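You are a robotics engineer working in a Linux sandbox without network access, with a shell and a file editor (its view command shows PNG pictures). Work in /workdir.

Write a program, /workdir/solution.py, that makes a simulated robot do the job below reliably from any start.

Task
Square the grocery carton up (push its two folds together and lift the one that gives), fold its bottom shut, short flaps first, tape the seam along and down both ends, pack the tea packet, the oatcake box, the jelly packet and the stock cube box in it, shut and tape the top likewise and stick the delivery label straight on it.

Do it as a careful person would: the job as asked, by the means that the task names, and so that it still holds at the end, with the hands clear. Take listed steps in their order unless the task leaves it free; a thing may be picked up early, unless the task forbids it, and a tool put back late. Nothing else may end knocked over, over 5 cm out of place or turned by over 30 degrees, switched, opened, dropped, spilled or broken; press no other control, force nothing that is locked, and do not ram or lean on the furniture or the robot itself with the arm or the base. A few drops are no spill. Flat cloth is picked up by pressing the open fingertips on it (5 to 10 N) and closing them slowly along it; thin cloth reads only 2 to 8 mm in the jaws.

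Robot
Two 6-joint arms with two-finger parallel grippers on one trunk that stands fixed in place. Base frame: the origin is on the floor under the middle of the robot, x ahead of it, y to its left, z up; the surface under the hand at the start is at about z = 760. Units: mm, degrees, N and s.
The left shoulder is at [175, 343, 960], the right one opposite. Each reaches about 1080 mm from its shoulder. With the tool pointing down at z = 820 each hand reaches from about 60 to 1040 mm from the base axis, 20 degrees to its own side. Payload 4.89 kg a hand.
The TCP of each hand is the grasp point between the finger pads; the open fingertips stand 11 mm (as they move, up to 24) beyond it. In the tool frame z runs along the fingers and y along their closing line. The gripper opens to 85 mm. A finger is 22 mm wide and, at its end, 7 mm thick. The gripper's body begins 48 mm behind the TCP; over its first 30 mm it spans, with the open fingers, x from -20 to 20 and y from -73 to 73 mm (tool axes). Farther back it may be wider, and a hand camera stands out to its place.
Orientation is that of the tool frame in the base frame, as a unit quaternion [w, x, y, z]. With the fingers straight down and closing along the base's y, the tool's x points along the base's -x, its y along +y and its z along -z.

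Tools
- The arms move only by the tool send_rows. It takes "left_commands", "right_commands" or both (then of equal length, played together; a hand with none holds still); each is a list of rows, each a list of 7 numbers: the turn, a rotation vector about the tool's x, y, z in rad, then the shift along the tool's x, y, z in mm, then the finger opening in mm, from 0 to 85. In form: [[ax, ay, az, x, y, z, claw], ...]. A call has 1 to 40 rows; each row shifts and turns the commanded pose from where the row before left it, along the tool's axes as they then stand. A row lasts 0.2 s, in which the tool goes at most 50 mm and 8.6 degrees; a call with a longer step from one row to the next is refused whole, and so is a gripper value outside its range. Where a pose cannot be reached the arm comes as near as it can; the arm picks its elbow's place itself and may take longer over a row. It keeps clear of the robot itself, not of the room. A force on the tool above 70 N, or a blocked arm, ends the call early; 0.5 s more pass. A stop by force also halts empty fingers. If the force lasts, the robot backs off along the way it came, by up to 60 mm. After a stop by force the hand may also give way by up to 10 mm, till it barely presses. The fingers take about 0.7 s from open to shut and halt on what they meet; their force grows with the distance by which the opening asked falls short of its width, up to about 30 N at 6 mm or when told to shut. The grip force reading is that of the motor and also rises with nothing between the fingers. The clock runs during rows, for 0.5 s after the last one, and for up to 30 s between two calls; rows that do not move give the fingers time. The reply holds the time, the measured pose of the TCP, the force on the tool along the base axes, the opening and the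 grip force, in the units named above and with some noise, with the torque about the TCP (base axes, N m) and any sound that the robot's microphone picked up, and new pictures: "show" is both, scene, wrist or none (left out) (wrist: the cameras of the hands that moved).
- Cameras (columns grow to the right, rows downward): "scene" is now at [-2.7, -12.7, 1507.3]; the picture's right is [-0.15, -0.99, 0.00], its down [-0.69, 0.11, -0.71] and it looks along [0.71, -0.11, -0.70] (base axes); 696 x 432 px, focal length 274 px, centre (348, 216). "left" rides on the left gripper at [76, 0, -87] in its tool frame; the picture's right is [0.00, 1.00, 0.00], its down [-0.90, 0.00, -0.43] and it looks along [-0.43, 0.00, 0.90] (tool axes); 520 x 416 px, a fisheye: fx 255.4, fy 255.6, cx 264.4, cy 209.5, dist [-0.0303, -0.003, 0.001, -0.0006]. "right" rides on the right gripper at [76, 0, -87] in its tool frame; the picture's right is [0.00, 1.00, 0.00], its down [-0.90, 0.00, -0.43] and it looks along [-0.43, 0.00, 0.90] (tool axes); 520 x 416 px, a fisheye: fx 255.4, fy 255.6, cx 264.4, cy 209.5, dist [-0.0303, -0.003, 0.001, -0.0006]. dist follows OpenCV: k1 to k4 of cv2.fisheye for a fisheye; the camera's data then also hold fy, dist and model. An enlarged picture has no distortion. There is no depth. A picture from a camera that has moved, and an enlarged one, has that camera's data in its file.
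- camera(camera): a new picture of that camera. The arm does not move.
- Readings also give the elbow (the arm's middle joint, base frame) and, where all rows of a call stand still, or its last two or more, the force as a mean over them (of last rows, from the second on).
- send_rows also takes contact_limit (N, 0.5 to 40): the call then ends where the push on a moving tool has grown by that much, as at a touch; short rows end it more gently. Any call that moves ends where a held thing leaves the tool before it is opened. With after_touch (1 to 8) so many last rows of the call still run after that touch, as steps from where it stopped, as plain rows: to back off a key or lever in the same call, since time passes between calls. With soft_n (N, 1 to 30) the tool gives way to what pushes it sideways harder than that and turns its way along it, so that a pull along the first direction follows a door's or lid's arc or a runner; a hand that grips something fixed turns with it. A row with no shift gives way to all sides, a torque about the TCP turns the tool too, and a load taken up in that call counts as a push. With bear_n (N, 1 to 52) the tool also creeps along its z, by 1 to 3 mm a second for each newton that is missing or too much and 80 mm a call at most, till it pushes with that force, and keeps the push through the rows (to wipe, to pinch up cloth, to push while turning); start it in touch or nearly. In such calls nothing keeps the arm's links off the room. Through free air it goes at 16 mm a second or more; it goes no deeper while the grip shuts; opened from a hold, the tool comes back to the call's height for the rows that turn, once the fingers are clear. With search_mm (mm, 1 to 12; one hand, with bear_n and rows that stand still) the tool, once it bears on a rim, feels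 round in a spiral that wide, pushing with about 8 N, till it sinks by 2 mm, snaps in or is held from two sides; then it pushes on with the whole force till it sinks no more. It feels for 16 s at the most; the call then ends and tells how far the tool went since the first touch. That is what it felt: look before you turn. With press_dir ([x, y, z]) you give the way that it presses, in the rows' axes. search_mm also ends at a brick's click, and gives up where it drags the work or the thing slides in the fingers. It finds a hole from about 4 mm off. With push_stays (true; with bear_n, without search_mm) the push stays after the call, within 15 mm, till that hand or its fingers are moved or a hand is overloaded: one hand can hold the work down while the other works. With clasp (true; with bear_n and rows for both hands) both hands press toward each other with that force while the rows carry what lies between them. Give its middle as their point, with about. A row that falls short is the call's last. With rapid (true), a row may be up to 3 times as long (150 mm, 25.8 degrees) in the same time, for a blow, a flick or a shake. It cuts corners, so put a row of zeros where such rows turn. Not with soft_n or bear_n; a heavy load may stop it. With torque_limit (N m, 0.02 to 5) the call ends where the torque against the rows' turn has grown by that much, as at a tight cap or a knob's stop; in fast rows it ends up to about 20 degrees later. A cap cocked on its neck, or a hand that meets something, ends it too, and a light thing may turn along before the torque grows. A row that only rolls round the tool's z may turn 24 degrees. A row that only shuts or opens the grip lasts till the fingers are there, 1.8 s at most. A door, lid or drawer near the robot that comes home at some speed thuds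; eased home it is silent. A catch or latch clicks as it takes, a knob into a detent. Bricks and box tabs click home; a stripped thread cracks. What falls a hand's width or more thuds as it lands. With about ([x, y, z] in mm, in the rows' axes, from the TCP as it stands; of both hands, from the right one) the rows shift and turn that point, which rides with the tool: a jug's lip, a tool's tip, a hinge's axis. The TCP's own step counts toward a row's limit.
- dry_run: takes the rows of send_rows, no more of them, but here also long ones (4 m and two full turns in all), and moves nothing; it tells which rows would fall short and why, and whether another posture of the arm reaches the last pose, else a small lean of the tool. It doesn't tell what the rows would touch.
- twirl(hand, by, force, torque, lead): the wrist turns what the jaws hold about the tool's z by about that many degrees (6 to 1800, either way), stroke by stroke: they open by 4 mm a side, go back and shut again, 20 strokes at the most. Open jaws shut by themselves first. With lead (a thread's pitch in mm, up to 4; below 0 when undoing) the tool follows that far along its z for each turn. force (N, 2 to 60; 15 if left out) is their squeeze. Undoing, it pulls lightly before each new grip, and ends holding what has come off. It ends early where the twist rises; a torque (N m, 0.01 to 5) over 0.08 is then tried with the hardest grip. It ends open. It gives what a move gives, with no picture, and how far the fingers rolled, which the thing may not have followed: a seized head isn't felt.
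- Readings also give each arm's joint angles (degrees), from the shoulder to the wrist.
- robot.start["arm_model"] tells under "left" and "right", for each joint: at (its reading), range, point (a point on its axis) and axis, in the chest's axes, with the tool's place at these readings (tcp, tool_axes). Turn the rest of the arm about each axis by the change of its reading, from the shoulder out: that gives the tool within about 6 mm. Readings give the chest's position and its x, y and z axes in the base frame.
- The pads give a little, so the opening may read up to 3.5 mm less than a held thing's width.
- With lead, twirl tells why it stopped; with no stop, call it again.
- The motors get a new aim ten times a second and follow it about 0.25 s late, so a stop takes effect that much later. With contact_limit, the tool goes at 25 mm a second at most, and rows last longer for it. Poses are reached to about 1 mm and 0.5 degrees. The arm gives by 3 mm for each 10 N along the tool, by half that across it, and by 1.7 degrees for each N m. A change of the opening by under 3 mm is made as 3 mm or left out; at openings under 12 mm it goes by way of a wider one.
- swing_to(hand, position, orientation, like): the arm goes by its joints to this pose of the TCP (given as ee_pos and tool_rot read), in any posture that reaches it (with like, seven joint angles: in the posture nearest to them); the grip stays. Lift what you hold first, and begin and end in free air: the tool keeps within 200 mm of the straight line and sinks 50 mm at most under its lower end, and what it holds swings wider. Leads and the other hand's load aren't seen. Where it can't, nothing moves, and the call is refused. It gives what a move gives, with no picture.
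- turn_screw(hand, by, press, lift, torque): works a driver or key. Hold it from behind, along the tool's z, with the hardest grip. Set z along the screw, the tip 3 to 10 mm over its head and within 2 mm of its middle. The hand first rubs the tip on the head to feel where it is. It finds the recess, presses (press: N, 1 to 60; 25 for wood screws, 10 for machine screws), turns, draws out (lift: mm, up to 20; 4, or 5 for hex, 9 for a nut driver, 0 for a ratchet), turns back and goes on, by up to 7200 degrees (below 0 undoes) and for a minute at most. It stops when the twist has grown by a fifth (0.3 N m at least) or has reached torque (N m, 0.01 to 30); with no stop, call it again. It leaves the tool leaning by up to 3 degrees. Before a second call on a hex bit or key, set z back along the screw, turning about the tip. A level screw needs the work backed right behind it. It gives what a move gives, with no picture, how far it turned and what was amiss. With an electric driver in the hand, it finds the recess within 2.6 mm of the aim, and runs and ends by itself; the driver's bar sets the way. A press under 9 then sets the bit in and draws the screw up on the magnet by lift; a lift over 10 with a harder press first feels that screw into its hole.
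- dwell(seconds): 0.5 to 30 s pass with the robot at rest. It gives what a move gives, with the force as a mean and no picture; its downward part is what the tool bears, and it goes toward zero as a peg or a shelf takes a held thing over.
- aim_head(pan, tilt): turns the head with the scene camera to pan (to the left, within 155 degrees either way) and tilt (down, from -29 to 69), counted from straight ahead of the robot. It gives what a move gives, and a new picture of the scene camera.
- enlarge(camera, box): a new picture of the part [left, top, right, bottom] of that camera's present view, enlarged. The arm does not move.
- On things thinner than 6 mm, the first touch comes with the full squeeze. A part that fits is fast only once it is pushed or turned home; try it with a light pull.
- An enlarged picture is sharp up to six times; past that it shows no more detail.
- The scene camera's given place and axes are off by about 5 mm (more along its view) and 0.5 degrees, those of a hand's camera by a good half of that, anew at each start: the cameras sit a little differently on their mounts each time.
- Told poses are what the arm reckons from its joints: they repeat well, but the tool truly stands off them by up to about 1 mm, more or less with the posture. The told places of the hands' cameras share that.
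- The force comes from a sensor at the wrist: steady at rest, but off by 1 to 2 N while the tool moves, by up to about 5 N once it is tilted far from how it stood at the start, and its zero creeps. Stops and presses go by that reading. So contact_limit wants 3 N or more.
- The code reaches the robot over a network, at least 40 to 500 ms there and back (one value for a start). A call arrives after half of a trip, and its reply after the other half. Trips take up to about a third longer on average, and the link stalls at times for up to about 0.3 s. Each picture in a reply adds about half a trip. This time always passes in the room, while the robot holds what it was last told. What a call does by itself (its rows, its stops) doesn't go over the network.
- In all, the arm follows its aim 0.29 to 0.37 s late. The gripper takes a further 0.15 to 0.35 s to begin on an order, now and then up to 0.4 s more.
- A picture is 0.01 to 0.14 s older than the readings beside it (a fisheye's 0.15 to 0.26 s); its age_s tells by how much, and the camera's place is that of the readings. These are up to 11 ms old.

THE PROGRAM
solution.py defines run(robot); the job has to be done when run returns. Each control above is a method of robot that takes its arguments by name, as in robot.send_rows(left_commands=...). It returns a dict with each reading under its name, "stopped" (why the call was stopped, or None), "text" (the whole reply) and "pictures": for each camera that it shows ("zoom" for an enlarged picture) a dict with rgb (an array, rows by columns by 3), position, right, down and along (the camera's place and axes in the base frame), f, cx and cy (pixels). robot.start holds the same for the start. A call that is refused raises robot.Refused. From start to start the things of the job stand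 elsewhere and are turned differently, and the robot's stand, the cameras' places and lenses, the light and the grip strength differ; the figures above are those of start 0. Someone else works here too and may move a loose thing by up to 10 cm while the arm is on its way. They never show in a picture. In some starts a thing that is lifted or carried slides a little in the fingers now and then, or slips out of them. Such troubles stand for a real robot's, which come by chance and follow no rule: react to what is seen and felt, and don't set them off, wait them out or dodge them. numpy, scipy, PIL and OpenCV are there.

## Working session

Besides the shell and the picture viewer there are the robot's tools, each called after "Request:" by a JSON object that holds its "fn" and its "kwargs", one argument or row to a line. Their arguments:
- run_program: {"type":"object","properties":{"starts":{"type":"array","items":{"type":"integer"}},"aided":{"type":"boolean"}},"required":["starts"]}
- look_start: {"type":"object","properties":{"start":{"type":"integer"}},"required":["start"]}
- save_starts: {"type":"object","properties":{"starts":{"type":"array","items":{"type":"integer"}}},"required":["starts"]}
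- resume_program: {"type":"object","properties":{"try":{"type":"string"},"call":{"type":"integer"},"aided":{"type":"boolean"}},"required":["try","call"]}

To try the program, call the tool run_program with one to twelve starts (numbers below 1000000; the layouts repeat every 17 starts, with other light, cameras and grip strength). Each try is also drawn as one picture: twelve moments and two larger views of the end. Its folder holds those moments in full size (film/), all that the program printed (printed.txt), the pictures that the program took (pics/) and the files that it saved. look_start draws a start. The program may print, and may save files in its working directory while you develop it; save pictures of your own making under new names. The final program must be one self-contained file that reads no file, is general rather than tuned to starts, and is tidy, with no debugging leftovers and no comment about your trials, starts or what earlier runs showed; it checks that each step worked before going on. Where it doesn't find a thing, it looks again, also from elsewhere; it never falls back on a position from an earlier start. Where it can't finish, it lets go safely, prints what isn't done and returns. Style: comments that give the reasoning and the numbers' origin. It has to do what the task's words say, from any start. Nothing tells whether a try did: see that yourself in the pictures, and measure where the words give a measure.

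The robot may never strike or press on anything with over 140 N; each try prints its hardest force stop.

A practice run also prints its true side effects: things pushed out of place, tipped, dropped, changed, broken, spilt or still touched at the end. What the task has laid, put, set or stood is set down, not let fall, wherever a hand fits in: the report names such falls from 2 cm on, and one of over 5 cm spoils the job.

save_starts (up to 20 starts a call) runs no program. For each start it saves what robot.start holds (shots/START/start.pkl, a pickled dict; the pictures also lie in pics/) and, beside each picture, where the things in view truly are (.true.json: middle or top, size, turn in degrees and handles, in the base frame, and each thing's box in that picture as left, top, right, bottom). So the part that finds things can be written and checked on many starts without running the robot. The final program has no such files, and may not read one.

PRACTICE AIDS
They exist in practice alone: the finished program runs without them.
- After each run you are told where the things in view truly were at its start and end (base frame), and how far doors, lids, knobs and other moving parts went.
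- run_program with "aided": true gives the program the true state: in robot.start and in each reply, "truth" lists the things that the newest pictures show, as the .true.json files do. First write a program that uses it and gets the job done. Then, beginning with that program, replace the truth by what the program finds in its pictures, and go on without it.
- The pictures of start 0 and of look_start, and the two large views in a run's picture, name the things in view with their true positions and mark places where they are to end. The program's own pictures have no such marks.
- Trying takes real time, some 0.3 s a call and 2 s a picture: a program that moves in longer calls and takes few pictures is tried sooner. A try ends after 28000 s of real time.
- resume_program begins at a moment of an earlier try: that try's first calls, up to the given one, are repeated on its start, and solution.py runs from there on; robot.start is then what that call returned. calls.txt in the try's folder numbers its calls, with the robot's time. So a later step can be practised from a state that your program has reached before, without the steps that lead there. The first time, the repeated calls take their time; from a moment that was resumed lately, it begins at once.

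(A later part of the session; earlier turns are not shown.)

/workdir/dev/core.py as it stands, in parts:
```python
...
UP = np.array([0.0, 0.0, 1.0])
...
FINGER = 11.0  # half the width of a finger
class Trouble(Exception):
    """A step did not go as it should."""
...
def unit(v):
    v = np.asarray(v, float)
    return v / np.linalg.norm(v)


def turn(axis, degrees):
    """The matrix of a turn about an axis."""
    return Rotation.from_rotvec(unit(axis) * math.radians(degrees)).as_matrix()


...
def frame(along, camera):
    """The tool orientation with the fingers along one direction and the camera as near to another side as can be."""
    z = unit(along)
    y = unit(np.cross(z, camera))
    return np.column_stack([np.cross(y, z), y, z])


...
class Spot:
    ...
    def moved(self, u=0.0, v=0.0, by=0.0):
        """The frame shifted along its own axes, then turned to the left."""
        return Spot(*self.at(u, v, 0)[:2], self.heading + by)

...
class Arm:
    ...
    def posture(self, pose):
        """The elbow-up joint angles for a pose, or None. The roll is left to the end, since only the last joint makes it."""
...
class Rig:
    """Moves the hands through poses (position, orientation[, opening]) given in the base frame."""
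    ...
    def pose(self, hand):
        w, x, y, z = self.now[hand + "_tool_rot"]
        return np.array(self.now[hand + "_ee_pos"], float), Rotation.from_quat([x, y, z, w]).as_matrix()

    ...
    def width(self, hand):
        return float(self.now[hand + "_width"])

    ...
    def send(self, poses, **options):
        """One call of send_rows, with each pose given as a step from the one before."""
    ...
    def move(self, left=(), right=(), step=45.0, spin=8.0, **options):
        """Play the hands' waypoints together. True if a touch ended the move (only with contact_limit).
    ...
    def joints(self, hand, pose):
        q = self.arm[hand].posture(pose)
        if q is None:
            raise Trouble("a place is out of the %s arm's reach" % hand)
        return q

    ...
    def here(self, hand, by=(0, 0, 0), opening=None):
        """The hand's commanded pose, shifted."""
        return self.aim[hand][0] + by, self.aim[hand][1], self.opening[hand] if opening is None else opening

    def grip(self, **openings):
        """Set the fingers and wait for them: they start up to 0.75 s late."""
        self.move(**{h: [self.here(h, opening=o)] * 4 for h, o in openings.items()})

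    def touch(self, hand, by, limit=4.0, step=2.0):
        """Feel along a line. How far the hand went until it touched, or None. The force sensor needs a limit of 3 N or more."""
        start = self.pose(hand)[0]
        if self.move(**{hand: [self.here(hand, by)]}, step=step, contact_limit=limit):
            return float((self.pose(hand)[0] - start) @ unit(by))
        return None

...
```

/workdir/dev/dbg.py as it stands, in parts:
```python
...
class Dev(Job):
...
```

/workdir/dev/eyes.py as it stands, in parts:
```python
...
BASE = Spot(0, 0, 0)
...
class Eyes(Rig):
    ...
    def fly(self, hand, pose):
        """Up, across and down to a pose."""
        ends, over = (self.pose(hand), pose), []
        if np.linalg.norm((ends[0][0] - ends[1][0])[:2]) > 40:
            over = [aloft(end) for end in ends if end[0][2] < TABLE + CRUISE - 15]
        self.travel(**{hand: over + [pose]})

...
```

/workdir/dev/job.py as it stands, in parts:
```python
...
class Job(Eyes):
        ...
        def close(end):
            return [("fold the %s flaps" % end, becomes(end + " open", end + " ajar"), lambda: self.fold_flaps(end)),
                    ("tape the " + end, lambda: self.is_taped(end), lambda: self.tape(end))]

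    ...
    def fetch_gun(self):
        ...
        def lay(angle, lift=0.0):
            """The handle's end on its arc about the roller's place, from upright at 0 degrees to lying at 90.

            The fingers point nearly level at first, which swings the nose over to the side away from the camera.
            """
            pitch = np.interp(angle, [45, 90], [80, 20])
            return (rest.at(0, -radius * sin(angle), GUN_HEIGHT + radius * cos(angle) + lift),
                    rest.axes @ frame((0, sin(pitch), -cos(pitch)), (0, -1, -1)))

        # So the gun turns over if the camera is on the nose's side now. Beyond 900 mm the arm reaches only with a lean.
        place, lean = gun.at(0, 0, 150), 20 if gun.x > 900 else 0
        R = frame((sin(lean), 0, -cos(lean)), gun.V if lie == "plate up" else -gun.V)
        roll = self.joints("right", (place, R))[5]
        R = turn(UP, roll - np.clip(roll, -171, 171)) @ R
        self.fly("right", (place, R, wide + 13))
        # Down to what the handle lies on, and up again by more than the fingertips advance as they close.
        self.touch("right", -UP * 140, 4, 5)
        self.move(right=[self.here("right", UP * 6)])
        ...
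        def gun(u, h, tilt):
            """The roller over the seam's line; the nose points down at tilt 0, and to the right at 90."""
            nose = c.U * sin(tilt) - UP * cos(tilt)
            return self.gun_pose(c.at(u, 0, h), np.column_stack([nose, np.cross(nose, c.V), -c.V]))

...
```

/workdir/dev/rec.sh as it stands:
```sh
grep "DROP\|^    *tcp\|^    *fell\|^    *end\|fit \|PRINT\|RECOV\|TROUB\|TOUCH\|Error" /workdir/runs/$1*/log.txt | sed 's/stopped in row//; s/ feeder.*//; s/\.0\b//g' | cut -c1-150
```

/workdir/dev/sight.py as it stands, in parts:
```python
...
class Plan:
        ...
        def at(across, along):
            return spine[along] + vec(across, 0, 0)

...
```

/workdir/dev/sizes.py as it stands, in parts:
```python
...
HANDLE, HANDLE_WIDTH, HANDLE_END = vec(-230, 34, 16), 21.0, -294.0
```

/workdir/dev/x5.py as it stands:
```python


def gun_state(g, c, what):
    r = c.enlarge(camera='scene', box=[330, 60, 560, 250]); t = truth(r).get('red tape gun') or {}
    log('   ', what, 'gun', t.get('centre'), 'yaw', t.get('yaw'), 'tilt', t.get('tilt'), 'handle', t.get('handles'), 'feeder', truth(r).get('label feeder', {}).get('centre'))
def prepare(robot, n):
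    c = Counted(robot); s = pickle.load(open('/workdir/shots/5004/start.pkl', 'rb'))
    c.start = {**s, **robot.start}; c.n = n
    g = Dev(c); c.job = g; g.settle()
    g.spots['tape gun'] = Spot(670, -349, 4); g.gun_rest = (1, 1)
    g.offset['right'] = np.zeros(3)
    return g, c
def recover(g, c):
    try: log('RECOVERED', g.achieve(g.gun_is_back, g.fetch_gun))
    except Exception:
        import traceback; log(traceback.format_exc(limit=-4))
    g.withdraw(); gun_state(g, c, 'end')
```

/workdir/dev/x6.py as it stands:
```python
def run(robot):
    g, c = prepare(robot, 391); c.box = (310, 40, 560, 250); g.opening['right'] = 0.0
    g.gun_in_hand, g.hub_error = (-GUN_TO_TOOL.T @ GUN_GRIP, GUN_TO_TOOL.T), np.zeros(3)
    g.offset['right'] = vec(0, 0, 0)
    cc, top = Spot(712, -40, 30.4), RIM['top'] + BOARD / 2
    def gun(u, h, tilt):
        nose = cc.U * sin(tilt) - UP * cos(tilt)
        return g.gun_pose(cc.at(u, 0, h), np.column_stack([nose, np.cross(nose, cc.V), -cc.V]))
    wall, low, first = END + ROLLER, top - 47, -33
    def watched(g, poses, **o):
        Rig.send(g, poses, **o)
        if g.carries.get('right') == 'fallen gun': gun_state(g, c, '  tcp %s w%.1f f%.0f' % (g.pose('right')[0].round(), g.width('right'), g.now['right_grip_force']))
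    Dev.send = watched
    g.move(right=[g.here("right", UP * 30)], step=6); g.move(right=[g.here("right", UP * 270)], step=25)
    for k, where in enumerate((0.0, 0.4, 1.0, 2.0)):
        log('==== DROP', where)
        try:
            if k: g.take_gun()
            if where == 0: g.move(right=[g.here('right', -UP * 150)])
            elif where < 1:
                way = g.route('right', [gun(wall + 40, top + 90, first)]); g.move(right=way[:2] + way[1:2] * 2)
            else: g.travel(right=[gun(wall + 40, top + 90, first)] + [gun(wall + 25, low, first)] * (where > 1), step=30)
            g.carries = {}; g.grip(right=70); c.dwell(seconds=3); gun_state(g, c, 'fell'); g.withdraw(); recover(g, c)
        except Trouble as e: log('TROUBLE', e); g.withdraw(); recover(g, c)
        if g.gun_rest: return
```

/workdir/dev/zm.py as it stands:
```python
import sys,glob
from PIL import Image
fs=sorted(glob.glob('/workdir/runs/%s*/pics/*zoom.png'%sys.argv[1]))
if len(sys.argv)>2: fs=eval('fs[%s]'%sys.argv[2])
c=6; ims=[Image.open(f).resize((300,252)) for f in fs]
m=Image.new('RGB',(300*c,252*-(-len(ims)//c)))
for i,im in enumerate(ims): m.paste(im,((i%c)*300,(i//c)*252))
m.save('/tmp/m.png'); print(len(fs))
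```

```bash
cd /workdir; sed -n 1,200p dev/dbg.py; diff <(sed -n '/def fetch_gun/,/def tape(/p' runs/055_start5004/solution.py) <(sed -n '/def fetch_gun/,/def tape(/p' dev/job.py)
```

```text
import json, pickle, os, sys, time
np.set_printoptions(precision=1, suppress=True, linewidth=250)
Spot.__repr__ = lambda s: '(%.1f, %.1f, %.1f deg)' % (s.x, s.y, s.heading)
def log(*a):
    with open('log.txt', 'a') as f: f.write(' '.join(str(x) for x in a) + '\n')
def fmt(v): return ','.join('%.1f' % x for x in v)
def truth(r): return {t['name'].replace('grocery carton ', ''): t for t in r.get('truth', [])}
def tr(r):
    T = truth(r); out = []
    for n in sorted(T):
        t = T[n]
        if 'now' in t: out.append('%s=%.0f' % (''.join(w[0] for w in n.split()), t['now']))
        elif n == 'inside': out.append('in %s y%s' % (t.get('top'), t.get('yaw')))
    return ' '.join(out)
def caller():
    f = sys._getframe(2); names = []
    while f:
        n = f.f_code.co_name
        if n not in ('send', 'move', 'call', 'together', 'travel', '<lambda>', 'run', 'photo', 'run_steps', 'fly', 'achieve', 'look', 'find') and f.f_globals is globals(): names.append('%s:%d' % (n, f.f_lineno))
        f = f.f_back
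    return '<'.join(names[:2])
class Counted:
    def __init__(s, robot, n=0): s._r = robot; s.n = n; s.start = robot.start; s.Refused = robot.Refused; s.job = None; s.peek = None; s.box = (270, 120, 420, 240); s.known = {}
    def __getattr__(s, name):
        f = getattr(s._r, name)
        def call(**kw):
            s.n += 1; r = f(**kw); g = s.job; who = caller()
            line = '%d t%.0f %s' % (s.n, r.get('t', 0), who)
            if r.get('pictures'): s.last = r
            if name == 'send_rows':
                for h in HANDS:
                    F = np.array(r[h + '_ft_force'])
                    if h + '_commands' in kw or np.linalg.norm(F) > 6.5:
                        p = np.array(r[h + '_ee_pos']); e = p - g.aim[h][0]
                        line += ' |%s %s' % (h[0], ','.join('%.0f' % x for x in p)) + (' e' + fmt(e) if np.abs(e).max() > 1.5 else '') + ' F' + fmt(F) + ' w%.0f' % r[h + '_width']
            else:
                line += ' ' + name + ' ' + tr(r)
                for k, t in truth(r).items():
                    if 'size' in t and 'centre' in t:
                        v = np.array([*t['centre'], t['yaw'], t.get('tilt', 0)])
                        if k in s.known and np.abs(v - s.known[k]).max() > 3 and max(v[2], s.known[k][2]) < (850 if 'gun' in k else 9999): line += '\n    MOVED %s %s -> %s' % (k, fmt(s.known[k]), fmt(v))
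                        s.known[k] = v
                for k, p in r['pictures'].items():
                    pickle.dump(dict(pic=p, truth=truth(r), who=who, now={k: v for k, v in g.now.items() if k not in ('pictures', 'truth')}, state=snapshot(g)), open('pic_%03d.pkl' % s.n, 'wb'))
            odd = [l.replace('the force on the tool changed by as much as was asked', 'TOUCH').split('; the commanded')[0][:160] for l in r['text'].splitlines() if not l.startswith(('t:', 'left_', 'right_', 'chest', 'head pan', 'left joints', 'right joints'))]
            log(line, *(odd if name == 'send_rows' else []))
            if name == 'send_rows' and s.peek and s.peek(who):
                s.n += 1; q = s._r.enlarge(camera='scene', box=list(s.box)); log('   ', s.n, 'peek', tr(q))
            return r
        return call
def snapshot(g):
    def enc(v):
        if isinstance(v, Spot): return ('Spot', v.x, v.y, v.heading)
        if isinstance(v, dict): return {k: enc(x) for k, x in v.items()}
        return v
    return {k: enc(v) for k, v in g.__dict__.items() if k not in ('robot', 'now', 'arm', 'plan')}
def restore(g, s):
    def dec(v):
        if isinstance(v, tuple) and len(v) == 4 and isinstance(v[0], str) and v[0] == 'Spot': return Spot(*v[1:])
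        if isinstance(v, dict): return {k: dec(x) for k, x in v.items()}
        return v
    g.__dict__.update({k: dec(v) for k, v in s.items()})
def shot(g, box=(250, 110, 430, 250)):
    try: return g.robot.enlarge(camera='scene', box=list(box))
    except Exception as e: log('no shot', e)
def wrap(a, about=0.0, period=180.0): return (a - about + period / 2) % period - period / 2 + about
def box_truth(T):
    for k in ('top flap', 'bottom flap', 'wall'):
        if 'left ' + k in T and 'right ' + k in T:
            key = 'centre' if k == 'wall' else 'pivot'
            a, b = np.array(T['left ' + k][key]), np.array(T['right ' + k][key]); d = a - b
            return Spot(*((a + b) / 2)[:2], wrap(math.degrees(math.atan2(d[1], d[0])) - 90))
    for k in ('top flap', 'bottom flap'):
        if 'front ' + k in T and 'back ' + k in T:
            a, b = np.array(T['front ' + k]['pivot']), np.array(T['back ' + k]['pivot']); d = a - b
            return Spot(*((a + b) / 2)[:2], wrap(math.degrees(math.atan2(d[1], d[0]))))
    i = T['inside']; return Spot(*i['top'][:2], wrap(i['yaw'] + 90))
def tube_truth(T):
    i = T['inside']; return Spot(*i['top'][:2], wrap(i['yaw'] + 90)).moved(v=44.3), (T['left wall']['now'] if 'left wall' in T else 180 - T['back wall']['now'])
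def true_spot(T, name, state):
    if name == 'carton': return tube_truth(T)[0] if state in ('flat', 'skewed', 'square') else box_truth(T)
    if name == 'fallen gun': t = T['red tape gun']; return Spot(*t['handles'][0][:2], t['yaw']).moved(u=-1, v=-58)
    if name == 'tape gun': t = T['red tape gun']; return Spot(*t['handles'][0][:2], t['yaw']).moved(u=-1, v=6)
    t = T['delivery label' if name == 'label' else name]; return Spot(*t['centre'][:2], t['yaw'] + 90)
_fit = Plan.fit
def fit_logged(s, parts, guess, reach, swing):
    t0 = time.time(); r = _fit(s, parts, guess, reach, swing)
    name = [k for k, v in {**CARTON, **THINGS}.items() if v[0] is parts] or [sys._getframe(1).f_code.co_name]
    log('    fit', name[0], r.spot, [x if isinstance(x, (tuple, str)) else float(x) for x in r.shapes], 'q %.2f %.2f' % r[2:], '%.1fs' % (time.time() - t0)); return r
Plan.fit = fit_logged
_bare = bare_stretch
def bare_stretch(photo, carton, track):
    rgb, _ = photo.sample(np.array([[carton.at(u, v * s, h) for v in (8, 12, 16, 36, 40, 44) for s in (-1, 1)] for u, h in track]))
    tape, board = (part.sum(1)[:, 1] / part.sum(1)[:, 0] for part in np.split(rgb, 2, axis=1))
    n = _bare(photo, carton, track); log('    bare', n, np.percentile(100 * tape / board, [0, 50, 90, 100]).round()); return n
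def print(*a): log('PRINT', *a)
class Dev(Job):
    def find(s, name, *a):
        state, seen = super().find(name, *a)
        try: t = true_spot(truth(s.robot.last), name, state); log('   SEEN', name, state, 'err', fmt(t.local(seen.spot.at(0, 0, 0))[:2]), '%.1f' % wrap(seen.spot.heading - t.heading))
        except KeyError: log('   SEEN', name, state)
        return state, seen
    def calibrate(s, name):
        super().calibrate(name); log('   OFFSET', s.offset[THINGS[name][1]])
    def measure_gun(s):
        hub = super().measure_gun(); o, t = s.gun_in_hand; T = truth(s.robot.last); p, R = s.pose('right')
        log('   GUN turn %.1f grip' % math.degrees(math.atan2(t[2, 0], t[0, 0])), -t.T @ o, 'err', s.hub_error, 'true handle', 'red tape gun' in T and t.T @ (R.T @ (np.array(T['red tape gun']['handles'][0]) - p) - o)); return hub
def run_steps(robot, source=None, first=0, last=99, cls=None, peek=None):
    c = Counted(robot); c.peek = peek and (lambda who: re.search(peek, who))
    if source:
        s = pickle.load(open('/workdir/runs/%s/ck_%d.pkl' % (source, first), 'rb'))
        c.start = {**s['start'], **robot.start}; c.n = s['n']
    g = (cls or Dev)(c); c.job = g
    if source: restore(g, s['state'])
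    for i, (name, done, work) in enumerate(g.steps()):
        if i < first: continue
        pickle.dump(dict(n=c.n, state=snapshot(g), start={k: c.start[k] for k in ('arm_model', 'chest position')}), open('ck_%d.pkl' % i, 'wb'))
        log('==== STEP', i, name, 'from call', c.n, 'real %.0f' % (time.time() % 100000))
        if i > last: return g
        try:
            if not g.achieve(done, work): log('GAVE UP', name); return g
        except Exception as e:
            import traceback; log(traceback.format_exc(limit=-4)); shot(g); return g
    g.withdraw(); log('ALL DONE', 'real %.0f' % (time.time() % 100000))
    return g
def mid(robot, source, step, n):
    c = Counted(robot); s = pickle.load(open('/workdir/runs/%s/ck_%d.pkl' % (source, step), 'rb'))
    c.start = {**s['start'], **robot.start}; c.n = n
    g = Dev(c); c.job = g; restore(g, s['state']); g.settle(); g.opening = {h: g.width(h) for h in HANDS}
    return g
6,8c6,11
<         self.scan("right", ["fallen gun"], 180)
<         gun, (_, end, lie), *_ = self.see("fallen gun")
<         stub, rest = 25.0, self.spots["tape gun"].moved(v=-HANDLE[0])
---
>         name = "fallen gun"
>         self.scan("right", [name], 180)
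>         # From right above the handle's end, whose height isn't known, and with the picture's long side along the gun.
>         gun = self.spots[name]
>         gun, (wide, end, lie), *_ = self.find(name, "right", {name: (fallen_gun(), (0, 0, 400))}, name, gun, gun.heading % 180 - 90)[1]
>         stub, rest = 21.0, self.spots["tape gun"].moved(v=-HANDLE[0])
25,26c28,29
<         self.fly("right", (place, R, 56))
<         # Down to what the handle lies on, and up again by more than the 5 mm that the fingertips advance as they close.
---
>         self.fly("right", (place, R, wide + 13))
>         # Down to what the handle lies on, and up again by more than the fingertips advance as they close.
28c31
<         self.move(right=[self.here("right", UP * 8)])
---
>         self.move(right=[self.here("right", UP * 6)])
32c35,37
<         self.carries["right"], self.taken["right"] = "fallen gun", (*lay(90), 56)
---
>         # The lightest squeeze lets the gun swing farthest.
>         self.grip(right=self.width("right") - 2)
>         self.carries["right"], self.taken["right"] = name, (*lay(90), 56)
41c46
<         self.touch("right", -UP * 70, 5, 3)
---
>         self.touch("right", -UP * 70, 9, 3)
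```

```bash
cd /workdir/dev; python3 - <<'E'
s=open('job.py').read()
s=s.replace('''        # The lightest squeeze lets the gun swing farthest.
        self.grip(right=self.width("right") - 2)
''','')
s=s.replace('(place, R, wide + 13)','(place, R, wide + 20)')
open('job.py','w').write(s)
E
sed -i 's/        if g.gun_rest: return/        if g.gun_rest: return/' x6.py; ./mk.sh core.py sizes.py sight.py eyes.py job.py dbg.py x5.py x6.py; cat mk.sh
```

```text
#!/bin/bash
# usage: mk.sh file...   -> solution.py
cd /workdir/dev; cat "$@" > ../solution.py; python3 -m py_compile ../solution.py
```

Request:
{"fn": "resume_program", "kwargs": {
  "try": "050_start5004",
  "call": 391,
  "aided": true
}}

```text
start 5004: the program ran to its end; ended at 1342 s after 80 calls; force stops 0; side effects: none; picture: runs/059_start5004/film.png
truly, at the start (base frame, mm): grocery carton middle [742.0, 72.0, 762.0], turned -91.0 degrees; tea packet middle [651.0, 322.0, 784.0], turned -91.0 degrees; grocery carton inside top [698.0, 73.0, 848.0], turned -91.0 degrees; oatcake box middle [730.0, 319.0, 784.0], turned -95.0 degrees; jelly packet middle [809.0, 315.0, 778.0], turned -92.0 degrees; stock cube box middle [888.0, 311.0, 777.0], turned -96.0 degrees; delivery label middle [718.0, -482.0, 835.0], turned -85.0 degrees; grocery carton back bottom flap middle [646.0, -97.0, 772.0], turned to 0.0 degrees (shut 90.0, open 0.0); grocery tray middle [770.0, 317.0, 766.0], turned -93.0 degrees; grocery carton back wall middle [740.0, -98.0, 772.0], turned to 178.0 degrees (shut 90.0, open 0.0); grocery carton front bottom flap middle [648.0, 73.0, 762.0], turned to 0.0 degrees (shut 90.0, open 0.0); grocery carton left bottom flap middle [653.0, 108.0, 769.0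], turned to 0.0 degrees (shut 90.0, open 0.0); grocery carton left wall middle [743.0, 107.0, 769.0], turned to 2.0 degrees (shut 90.0, open 0.0); grocery carton back top flap middle [834.0, -99.0, 772.0], turned to 0.0 degrees (shut 90.0, open 0.0); red tape gun middle [758.0, -326.0, 789.0], turned -1.0 degrees; grocery carton left top flap middle [832.0, 106.0, 769.0], turned to 0.0 degrees (shut 90.0, open 0.0)
truly, at the end (base frame, mm): grocery carton middle [788.0, 3.0, 812.0], turned -60.0 degrees; oatcake box middle [691.0, -1.0, 827.0], turned 120.0 degrees; stock cube box middle [745.0, -96.0, 808.0], turned -60.0 degrees; delivery label middle [718.0, -482.0, 835.0], turned -85.0 degrees; label feeder middle [744.0, -479.0, 797.0], turned -85.0 degrees; red tape gun middle [755.0, -365.0, 789.0], turned 22.0 degrees; grocery tray middle [770.0, 317.0, 766.0], turned -93.0 degrees; grocery carton back top flap middle [668.0, -69.0, 890.0], turned to 52.1 degrees (shut 90.0, open 0.0); grocery carton right top flap middle [752.0, -110.0, 861.0], turned to 88.1 degrees (shut 90.0, open 0.0); grocery carton back wall middle [639.0, -86.0, 812.0], turned to 91.0 degrees (shut 90.0, open 0.0); grocery carton right wall middle [774.0, -147.0, 812.0], turned to 89.0 degrees (shut 90.0, open 0.0)
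truly, parts that move: grocery carton back bottom flap turns from 90 (shut) to 0 (open) degrees: 0 at the start, 0 to 0 on the way, 0 at the end; grocery carton back wall turns from 90 (shut) to 0 (open) degrees: 178 at the start, 91 to 178 on the way, 91 at the end; grocery carton front bottom flap turns from 90 (shut) to 0 (open) degrees: 0 at the start, 0 to 0 on the way, 0 at the end; grocery carton left bottom flap turns from 90 (shut) to 0 (open) degrees: 0 at the start, 0 to 0 on the way, 0 at the end; grocery carton left wall turns from 90 (shut) to 0 (open) degrees: 2 at the start, 2 to 89 on the way, 89 at the end; grocery carton back top flap turns from 90 (shut) to 0 (open) degrees: 0 at the start, 0 to 52.1 on the way, 52.1 at the end; grocery carton left top flap turns from 90 (shut) to 0 (open) degrees: 0 at the start, 0 to 87.7 on the way, 87.7 at the end; grocery carton right wall turns from 90 (shut) to 0 (open) degrees: 89 at the start, 89 to 89 on the way, 89 at the end
```

```bash
cd /workdir; bash dev/rec.sh 059 | tail -60; python3 dev/zm.py 059 '-18:'
```

```text
==== DROP 0
    fell gun [755, -365, 789] yaw 22 tilt 0 handle [[674, -415, 789]]
    fit gun_is_back (663.8, -389.6, 10 deg) [0] q 0.30 1.00 0.0s
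    fit fallen gun (625.4, -430.6, 20.3 deg) [22, 0, 'hub up'] q 0.70 0.64 2.3s
    fit find (620.6, -438.5, 20.7 deg) [22, 0, 'hub up'] q 0.87 1.00 0.2s
411 t1196 watched:1702<touch:295 |r 641,-431,857 e1.1,-0.2,87.1 F-0.1,0.1,0.3 w43  13 (right hand): TOUCH
PRINT Trouble: the tape gun's handle is not between the fingers
    fit gun_is_back (663.8, -389.9, 10 deg) [0] q 0.29 1.00 0.0s
    fit fallen gun (625.2, -430.2, 19.8 deg) [22, 0, 'hub up'] q 0.71 0.67 2.5s
    fit find (618.7, -438.9, 20.7 deg) [22, 3, 'hub up'] q 0.86 1.00 0.2s
427 t1238 watched:1702<touch:295 |r 640,-431,857 e-1.5,-0.8,87 F-0.1,-0.3,0.6 w42  13 (right hand): TOUCH
PRINT Trouble: the tape gun's handle is not between the fingers
    fit gun_is_back (663.1, -386.8, 8.7 deg) [0] q 0.27 1.00 0.0s
    fit fallen gun (625, -431, 20.2 deg) [22, 0, 'hub up'] q 0.71 0.65 2.4s
    fit find (619, -439.2, 20.9 deg) [22, 3, 'hub up'] q 0.87 1.00 0.1s
443 t1278 watched:1702<touch:295 |r 642,-431,857 e0.6,-0.6,86.9 F0.1,-0.3,0.3 w42  13 (right hand): TOUCH
PRINT Trouble: the tape gun's handle is not between the fingers
    fit gun_is_back (663.8, -389.6, 10 deg) [0] q 0.30 1.00 0.0s
    fit fallen gun (625.5, -429.9, 19.8 deg) [22, 0, 'hub up'] q 0.67 0.67 2.7s
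    fit find (618.5, -438.6, 20.6 deg) [22, 3, 'hub up'] q 0.87 1.00 0.1s
459 t1319 watched:1702<touch:295 |r 641,-431,857 e0.3,-0.4,87.2 F0.1,0,1 w42  13 (right hand): TOUCH
PRINT Trouble: the tape gun's handle is not between the fingers
    fit gun_is_back (663.8, -389.3, 9.7 deg) [0] q 0.30 1.00 0.0s
RECOVERED False
    end gun [755, -365, 789] yaw 22 tilt 0 handle [[674, -415, 789]]
2
```

View /tmp/m.png

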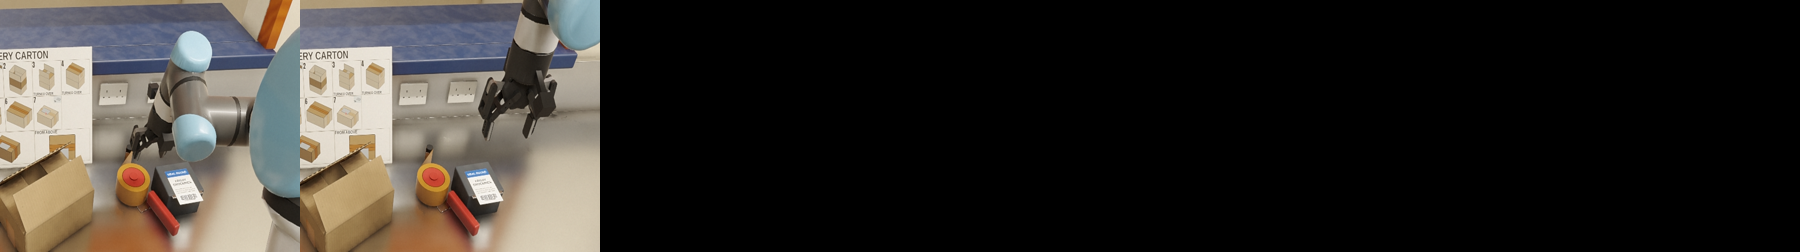

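```bash
cd /workdir/dev; python3 - <<'E'
s=open('job.py').read()
a=s.index('        # So the gun turns over if the camera is on the nose\'s side now.')
b=s.index('        self.carries["right"], self.taken["right"] = name, (*lay(90), 56)')
new='''        # Straight down suits any height of the handle; aslant, the fingers get under what overhangs it, or farther out.
        for along in (-UP, unit(gun.V * 0.6 - UP), unit(BASE.V * 0.4 - UP)):
            # So the gun turns over if the camera is on the nose's side now.
            place, R = gun.at(0, 0, 0) - along * 150, frame(along, gun.V if lie == "plate up" else -gun.V)
            if any(self.arm["right"].posture((place + along * by, R)) is None for by in (0, 140)):
                continue
            roll = self.joints("right", (place, R))[5]
            R = turn(UP, roll - np.clip(roll, -171, 171)) @ R
            self.fly("right", (place, R, wide + 20))
            # In to what the handle lies on, and back by more than the fingertips advance as they close.
            self.touch("right", along * 140, 4, 5)
            self.move(right=[self.here("right", -along * 6)])
            self.grip(right=0)
            if HANDLE_WIDTH - 4 < self.width("right") < 2 * HANDLE_WIDTH:
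                break
            self.grip(right=wide + 20)
            self.move(right=[(place, R)], step=15)
        else:
            raise Trouble("the tape gun's handle is not between the fingers")
'''
s=s[:a]+new+s[b:]
open('job.py','w').write(s)
E
cat > x7.py <<'E'
def run(robot):
    g, c = prepare(robot, 471); c.box = (310, 40, 560, 250)
    def watched(g, poses, **o):
        Rig.send(g, poses, **o)
        if g.carries.get('right') == 'fallen gun': gun_state(g, c, '  tcp %s w%.1f f%.0f' % (g.pose('right')[0].round(), g.width('right'), g.now['right_grip_force']))
    Dev.send = watched
    recover(g, c)
E
./mk.sh core.py sizes.py sight.py eyes.py job.py dbg.py x5.py x7.py; tail -3 ../runs/059_start5004/calls.txt; sed -n '398,404p' ../runs/050_start5004/calls.txt | cut -c1-150
```

```text
469 1337.8 s send_rows
470 1342.0 s send_rows
471 1342.1 s enlarge
398 1166.4 s send_rows
399 1167.3 s send_rows
400 1167.4 s camera
401 1176.6 s send_rows
402 1182.3 s send_rows
403 1185.0 s send_rows
404 1186.5 s send_rows
```

Request:
{"fn": "resume_program", "kwargs": {
  "try": "059_start5004",
  "call": 471,
  "aided": true
}}

```text
start 5004: the program ran to its end; ended at 1435 s after 36 calls; force stops 0; side effects: none; picture: runs/060_start5004/film.png
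truly, at the start (base frame, mm): grocery carton middle [742.0, 72.0, 762.0], turned -91.0 degrees; tea packet middle [651.0, 322.0, 784.0], turned -91.0 degrees; grocery carton inside top [698.0, 73.0, 848.0], turned -91.0 degrees; oatcake box middle [730.0, 319.0, 784.0], turned -95.0 degrees; jelly packet middle [809.0, 315.0, 778.0], turned -92.0 degrees; stock cube box middle [888.0, 311.0, 777.0], turned -96.0 degrees; delivery label middle [718.0, -482.0, 835.0], turned -85.0 degrees; grocery carton back bottom flap middle [646.0, -97.0, 772.0], turned to 0.0 degrees (shut 90.0, open 0.0); grocery tray middle [770.0, 317.0, 766.0], turned -93.0 degrees; grocery carton back wall middle [740.0, -98.0, 772.0], turned to 178.0 degrees (shut 90.0, open 0.0); grocery carton front bottom flap middle [648.0, 73.0, 762.0], turned to 0.0 degrees (shut 90.0, open 0.0); grocery carton left bottom flap middle [653.0, 108.0, 769.0], turned to 0.0 degrees (shut 90.0, open 0.0); grocery carton left wall middle [743.0, 107.0, 769.0], turned to 2.0 degrees (shut 90.0, open 0.0); grocery carton back top flap middle [834.0, -99.0, 772.0], turned to 0.0 degrees (shut 90.0, open 0.0); red tape gun middle [758.0, -326.0, 789.0], turned -1.0 degrees; grocery carton left top flap middle [832.0, 106.0, 769.0], turned to 0.0 degrees (shut 90.0, open 0.0)
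truly, at the end (base frame, mm): grocery carton middle [788.0, 3.0, 812.0], turned -60.0 degrees; oatcake box middle [691.0, -1.0, 827.0], turned 120.0 degrees; stock cube box middle [745.0, -96.0, 808.0], turned -60.0 degrees; delivery label middle [718.0, -482.0, 835.0], turned -85.0 degrees; label feeder middle [744.0, -480.0, 797.0], turned -85.0 degrees; grocery tray middle [770.0, 317.0, 766.0], turned -93.0 degrees; red tape gun middle [782.0, -325.0, 789.0], turned 4.0 degrees; grocery carton back top flap middle [668.0, -69.0, 890.0], turned to 52.1 degrees (shut 90.0, open 0.0); grocery carton right top flap middle [752.0, -110.0, 861.0], turned to 88.1 degrees (shut 90.0, open 0.0); grocery carton back wall middle [639.0, -86.0, 812.0], turned to 91.0 degrees (shut 90.0, open 0.0); grocery carton right wall middle [774.0, -147.0, 812.0], turned to 89.0 degrees (shut 90.0, open 0.0)
truly, parts that move: grocery carton back bottom flap turns from 90 (shut) to 0 (open) degrees: 0 at the start, 0 to 0 on the way, 0 at the end; grocery carton back wall turns from 90 (shut) to 0 (open) degrees: 178 at the start, 91 to 178 on the way, 91 at the end; grocery carton front bottom flap turns from 90 (shut) to 0 (open) degrees: 0 at the start, 0 to 0 on the way, 0 at the end; grocery carton left bottom flap turns from 90 (shut) to 0 (open) degrees: 0 at the start, 0 to 0 on the way, 0 at the end; grocery carton left wall turns from 90 (shut) to 0 (open) degrees: 2 at the start, 2 to 89 on the way, 89 at the end; grocery carton back top flap turns from 90 (shut) to 0 (open) degrees: 0 at the start, 0 to 52.1 on the way, 52.1 at the end; grocery carton left top flap turns from 90 (shut) to 0 (open) degrees: 0 at the start, 0 to 87.7 on the way, 87.7 at the end; grocery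 carton right wall turns from 90 (shut) to 0 (open) degrees: 89 at the start, 89 to 89 on the way, 89 at the end
```

```bash
cd /workdir; bash dev/rec.sh 060 | tail -60; python3 dev/zm.py 060 '-18:'
```

```text
    fit gun_is_back (663.1, -387.8, 9 deg) [0] q 0.28 1.00 0.0s
    fit fallen gun (625.1, -430.2, 19.8 deg) [22, 0, 'hub up'] q 0.72 0.68 2.2s
    fit find (619.1, -438.9, 20.8 deg) [22, 3, 'hub up'] q 0.87 1.00 0.2s
482 t1374 watched:1702<touch:295 |r 641,-431,857 e-0.5,-0.5,87.2 F-0.2,0.2,1.4 w42  13 (right hand): TOUCH
488 t1390 watched:1702<touch:295 |r 629,-435,785 e-7.7,-2.7,16.2 F0.5,-0.3,-0.2 w42  26 (right hand): TOUCH
      tcp [ 700. -408.  983.] w22 f34 gun [804, -350, 884] yaw 21 tilt 45 handle [[749, -390, 951]]
      tcp [ 852. -336. 1057.] w22 f34 gun [921, -314, 936] yaw 5 tilt 75 handle [[898, -333, 1026]]
      tcp [ 632. -351.  837.] w22 f34 gun [783, -325, 814] yaw 3 tilt 10 handle [[693, -348, 831]]
497 t1414 watched:1702<touch:295 |r 632,-351,787 e0.9,0.3,20.9 F1.7,0.1,0.7 w22  20 (right hand): TOUCH
      tcp [ 632. -351.  787.] w22 f34 gun [782, -325, 789] yaw 4 tilt 0 handle [[690, -348, 789]]
    fit gun_is_back (692.2, -346.9, 3.5 deg) [0] q 0.78 0.97 0.0s
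RECOVERED True
    end gun [782, -325, 789] yaw 4 tilt 0 handle [[690, -348, 789]]
6
```

View /tmp/m.png

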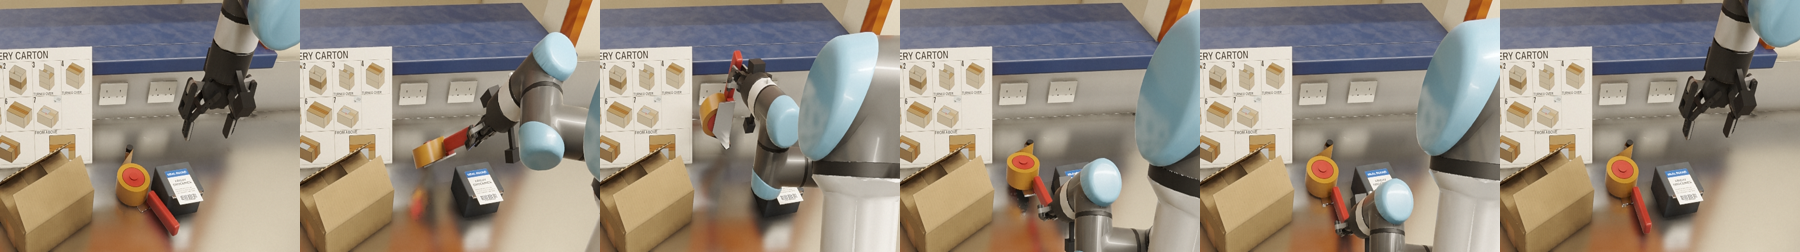

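```bash
cd /workdir/dev; python3 - <<'E'
s=open('job.py').read()
s=s.replace('''        stub, rest = 21.0, self.spots["tape gun"].moved(v=-HANDLE[0])
''','''        # The fingers leave a stub of their own width; their tips, which hold it, are 15 mm ahead of the TCP as it is laid down.
        stub, rest = 2 * FINGER, self.spots["tape gun"].moved(v=-HANDLE[0] - 15)
''')
open('job.py','w').write(s)
E
sed -i 's/prepare(robot, 471)/prepare(robot, 402)/' x7.py; ./mk.sh core.py sizes.py sight.py eyes.py job.py dbg.py x5.py x7.py
```

```text
(no output)
```

Request:
{"fn": "resume_program", "kwargs": {
  "try": "050_start5004",
  "call": 402,
  "aided": true
}}

```text
start 5004: the program ran to its end; ended at 1352 s after 60 calls; force stops 0; side effects: none; picture: runs/061_start5004/film.png
truly, at the start (base frame, mm): grocery carton middle [742.0, 72.0, 762.0], turned -91.0 degrees; tea packet middle [651.0, 322.0, 784.0], turned -91.0 degrees; grocery carton inside top [698.0, 73.0, 848.0], turned -91.0 degrees; oatcake box middle [730.0, 319.0, 784.0], turned -95.0 degrees; jelly packet middle [809.0, 315.0, 778.0], turned -92.0 degrees; stock cube box middle [888.0, 311.0, 777.0], turned -96.0 degrees; delivery label middle [718.0, -482.0, 835.0], turned -85.0 degrees; grocery carton back bottom flap middle [646.0, -97.0, 772.0], turned to 0.0 degrees (shut 90.0, open 0.0); grocery tray middle [770.0, 317.0, 766.0], turned -93.0 degrees; grocery carton back wall middle [740.0, -98.0, 772.0], turned to 178.0 degrees (shut 90.0, open 0.0); grocery carton front bottom flap middle [648.0, 73.0, 762.0], turned to 0.0 degrees (shut 90.0, open 0.0); grocery carton left bottom flap middle [653.0, 108.0, 769.0], turned to 0.0 degrees (shut 90.0, open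 0.0); grocery carton left wall middle [743.0, 107.0, 769.0], turned to 2.0 degrees (shut 90.0, open 0.0); grocery carton back top flap middle [834.0, -99.0, 772.0], turned to 0.0 degrees (shut 90.0, open 0.0); red tape gun middle [758.0, -326.0, 789.0], turned -1.0 degrees; grocery carton left top flap middle [832.0, 106.0, 769.0], turned to 0.0 degrees (shut 90.0, open 0.0)
truly, at the end (base frame, mm): grocery carton middle [779.0, 14.0, 812.0], turned -61.0 degrees; oatcake box middle [683.0, 10.0, 827.0], turned 119.0 degrees; stock cube box middle [736.0, -86.0, 808.0], turned -61.0 degrees; delivery label middle [718.0, -482.0, 835.0], turned -85.0 degrees; label feeder middle [744.0, -479.0, 797.0], turned -85.0 degrees; red tape gun middle [756.0, -327.0, 789.0], turned 4.0 degrees; grocery tray middle [770.0, 317.0, 766.0], turned -93.0 degrees; grocery carton back top flap middle [658.0, -56.0, 890.0], turned to 51.9 degrees (shut 90.0, open 0.0); grocery carton right top flap middle [741.0, -98.0, 861.0], turned to 88.1 degrees (shut 90.0, open 0.0); grocery carton left wall middle [645.0, 78.0, 812.0], turned to 89.0 degrees (shut 90.0, open 0.0); grocery carton right wall middle [763.0, -136.0, 812.0], turned to 89.0 degrees (shut 90.0, open 0.0); grocery carton back wall middle [629.0, -72.0, 812.0], turned to 91.0 degrees (shut 90.0, open 0.0); grocery carton left top flap middle [667.0, 40.0, 861.0], turned to 87.7 degrees (shut 90.0, open 0.0)
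truly, parts that move: grocery carton back bottom flap turns from 90 (shut) to 0 (open) degrees: 0 at the start, 0 to 0 on the way, 0 at the end; grocery carton back wall turns from 90 (shut) to 0 (open) degrees: 178 at the start, 91 to 178 on the way, 91 at the end; grocery carton front bottom flap turns from 90 (shut) to 0 (open) degrees: 0 at the start, 0 to 0 on the way, 0 at the end; grocery carton left bottom flap turns from 90 (shut) to 0 (open) degrees: 0 at the start, 0 to 0 on the way, 0 at the end; grocery carton left wall turns from 90 (shut) to 0 (open) degrees: 2 at the start, 2 to 89 on the way, 89 at the end; grocery carton back top flap turns from 90 (shut) to 0 (open) degrees: 0 at the start, 0 to 52.1 on the way, 51.9 at the end; grocery carton left top flap turns from 90 (shut) to 0 (open) degrees: 0 at the start, 0 to 87.7 on the way, 87.7 at the end; grocery carton right wall turns from 90 (shut) to 0 (open) degrees: 89 at the start, 89 to 89 on the way, 89 at the end
```

```bash
cd /workdir; bash dev/rec.sh 061 | tail -60; python3 dev/zm.py 061 '-18:'
```

```text
    fit gun_is_back (632.4, -321.9, 9.2 deg) [0] q 0.18 0.00 0.0s
    fit fallen gun (600.3, -506.6, 58.9 deg) [34, 9, 'on edge'] q 0.76 0.93 2.4s
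    fit find (590.3, -517.5, 57.3 deg) [34, 6, 'on edge'] q 0.77 0.98 0.2s
415 t1229 watched:1703<touch:295 |r 606,-494,790 e0.2,-0.5,19.6 F-0.3,-0.8,-0.6 w54  26 (right hand): TOUCH
      tcp [ 648. -428.  987.] w34 f34 gun [701, -344, 880] yaw 58 tilt 89 handle [[666, -400, 948]]
      tcp [ 838. -338. 1058.] w34 f34 gun [935, -331, 946] yaw 4 tilt 90 handle [[885, -335, 1027]]
      tcp [ 617. -352.  839.] w34 f34 gun [761, -343, 820] yaw 4 tilt 90 handle [[667, -349, 829]]
424 t1254 watched:1703<touch:295 |r 617,-352,791 e-0.1,0.7,25.2 F0.7,0.4,-0.4 w34  19 (right hand): TOUCH
      tcp [ 617. -352.  791.] w34 f34 gun [757, -343, 809] yaw 4 tilt 90 handle [[663, -349, 792]]
      tcp [ 618. -352.  811.] w34 f34 gun [760, -336, 816] yaw 16 tilt 135 handle [[666, -350, 809]]
    fit gun_is_back (664.5, -337.2, 14.5 deg) [0] q 0.16 0.40 0.0s
    fit fallen gun (624.5, -375.4, 39.3 deg) [22, 6, 'plate up'] q 0.76 0.93 2.5s
    fit find (618.4, -378.9, 39 deg) [22, 3, 'plate up'] q 0.86 1.00 0.2s
441 t1305 watched:1703<touch:295 |r 637,-364,782 e-0.6,-0.3,12.2 F0.1,-0.6,0.6 w42  28 (right hand): TOUCH
      tcp [ 699. -314.  980.] w22 f34 gun [791, -262, 879] yaw 39 tilt 137 handle [[727, -291, 943]]
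      tcp [ 838. -336. 1056.] w22 f34 gun [933, -313, 945] yaw 4 tilt 50 handle [[874, -334, 1016]]
      tcp [ 838. -336. 1056.] w22 f34 gun [933, -313, 945] yaw 4 tilt 50 handle [[874, -334, 1016]]
      tcp [ 617. -354.  838.] w22 f34 gun [755, -328, 799] yaw 4 tilt 5 handle [[663, -352, 806]]
452 t1331 watched:1703<touch:295 |r 616,-355,817 e-0.9,-2,51.1 F0.4,0.2,0.1 w22  9 (right hand): TOUCH
      tcp [ 616. -355.  817.] w22 f34 gun [755, -329, 789] yaw 4 tilt 0 handle [[663, -352, 789]]
    fit gun_is_back (666.2, -349.7, 3.7 deg) [0] q 0.79 1.00 0.0s
RECOVERED True
    end gun [756, -327, 789] yaw 4 tilt 0 handle [[664, -351, 789]]
11
```

View /tmp/m.png

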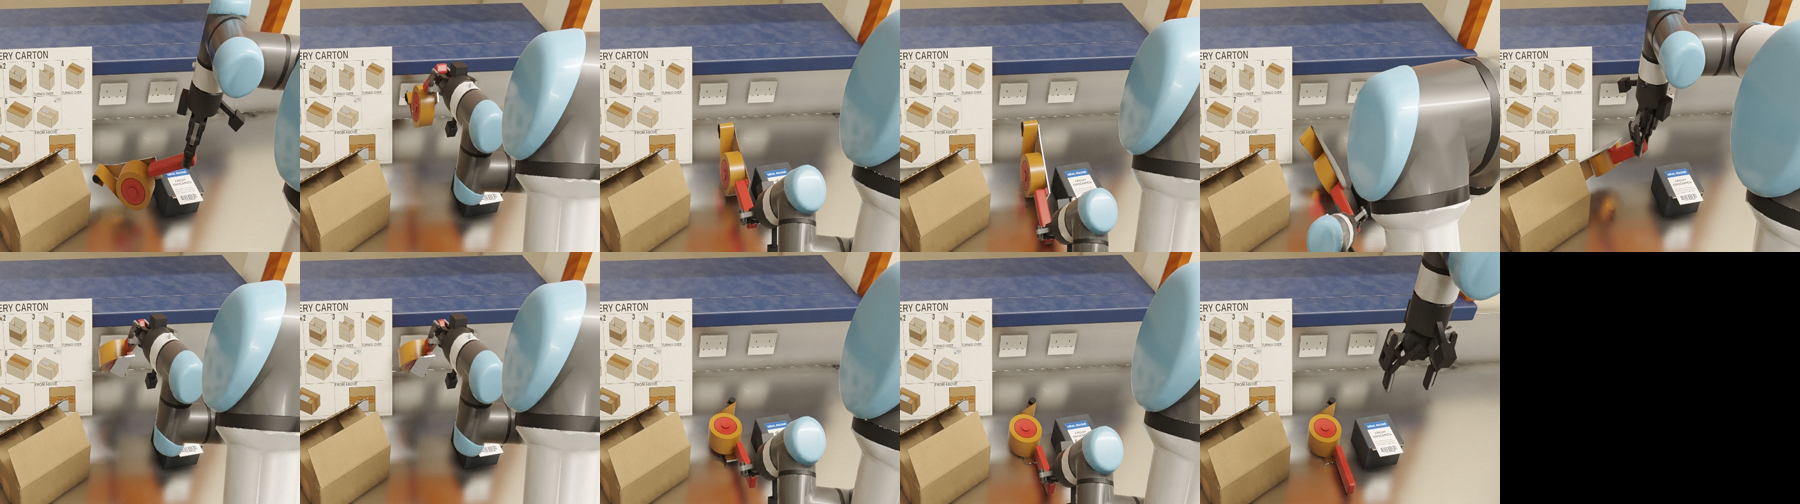

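```bash
cd /workdir/dev; sed -i 's/enumerate((0.0, 0.4, 1.0, 2.0))/enumerate((0.4, 1.0, 2.0, 0.0))/' x6.py; ./mk.sh core.py sizes.py sight.py eyes.py job.py dbg.py x5.py x6.py
```

```text
(no output)
```

Request:
{"fn": "resume_program", "kwargs": {
  "try": "050_start5004",
  "call": 391,
  "aided": true
}}

```text
start 5004: the program ran to its end; ended at 1403 s after 95 calls; force stops 0; side effects: gb gun on the floor; picture: runs/062_start5004/film.png
truly, at the start (base frame, mm): grocery carton middle [742.0, 72.0, 762.0], turned -91.0 degrees; tea packet middle [651.0, 322.0, 784.0], turned -91.0 degrees; grocery carton inside top [698.0, 73.0, 848.0], turned -91.0 degrees; oatcake box middle [730.0, 319.0, 784.0], turned -95.0 degrees; jelly packet middle [809.0, 315.0, 778.0], turned -92.0 degrees; stock cube box middle [888.0, 311.0, 777.0], turned -96.0 degrees; delivery label middle [718.0, -482.0, 835.0], turned -85.0 degrees; grocery carton back bottom flap middle [646.0, -97.0, 772.0], turned to 0.0 degrees (shut 90.0, open 0.0); grocery tray middle [770.0, 317.0, 766.0], turned -93.0 degrees; grocery carton back wall middle [740.0, -98.0, 772.0], turned to 178.0 degrees (shut 90.0, open 0.0); grocery carton front bottom flap middle [648.0, 73.0, 762.0], turned to 0.0 degrees (shut 90.0, open 0.0); grocery carton left bottom flap middle [653.0, 108.0, 769.0], turned to 0.0 degrees (shut 90.0, open 0.0); grocery carton left wall middle [743.0, 107.0, 769.0], turned to 2.0 degrees (shut 90.0, open 0.0); grocery carton back top flap middle [834.0, -99.0, 772.0], turned to 0.0 degrees (shut 90.0, open 0.0); red tape gun middle [758.0, -326.0, 789.0], turned -1.0 degrees; grocery carton left top flap middle [832.0, 106.0, 769.0], turned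 to 0.0 degrees (shut 90.0, open 0.0)
truly, at the end (base frame, mm): grocery carton middle [788.0, 3.0, 812.0], turned -60.0 degrees; oatcake box middle [691.0, -1.0, 827.0], turned 120.0 degrees; stock cube box middle [745.0, -96.0, 808.0], turned -60.0 degrees; delivery label middle [718.0, -482.0, 835.0], turned -85.0 degrees; label feeder middle [744.0, -479.0, 797.0], turned -85.0 degrees; grocery tray middle [770.0, 317.0, 766.0], turned -93.0 degrees; grocery carton back top flap middle [668.0, -69.0, 890.0], turned to 52.1 degrees (shut 90.0, open 0.0); grocery carton right top flap middle [752.0, -110.0, 861.0], turned to 88.1 degrees (shut 90.0, open 0.0); grocery carton back wall middle [639.0, -86.0, 812.0], turned to 91.0 degrees (shut 90.0, open 0.0); grocery carton right wall middle [774.0, -147.0, 812.0], turned to 89.0 degrees (shut 90.0, open 0.0)
truly, parts that move: grocery carton back bottom flap turns from 90 (shut) to 0 (open) degrees: 0 at the start, 0 to 90 on the way, 90 at the end; grocery carton back wall turns from 90 (shut) to 0 (open) degrees: 178 at the start, 91 to 178 on the way, 91 at the end; grocery carton front bottom flap turns from 90 (shut) to 0 (open) degrees: 0 at the start, 0 to 0 on the way, 0 at the end; grocery carton left bottom flap turns from 90 (shut) to 0 (open) degrees: 0 at the start, 0 to 89.7 on the way, 89.7 at the end; grocery carton left wall turns from 90 (shut) to 0 (open) degrees: 2 at the start, 2 to 89 on the way, 89 at the end; grocery carton back top flap turns from 90 (shut) to 0 (open) degrees: 0 at the start, 0 to 52.1 on the way, 52.1 at the end; grocery carton left top flap turns from 90 (shut) to 0 (open) degrees: 0 at the start, 0 to 87.7 on the way, 87.7 at the end; grocery carton right wall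 turns from 90 (shut) to 0 (open) degrees: 89 at the start, 89 to 89 on the way, 89 at the end
```

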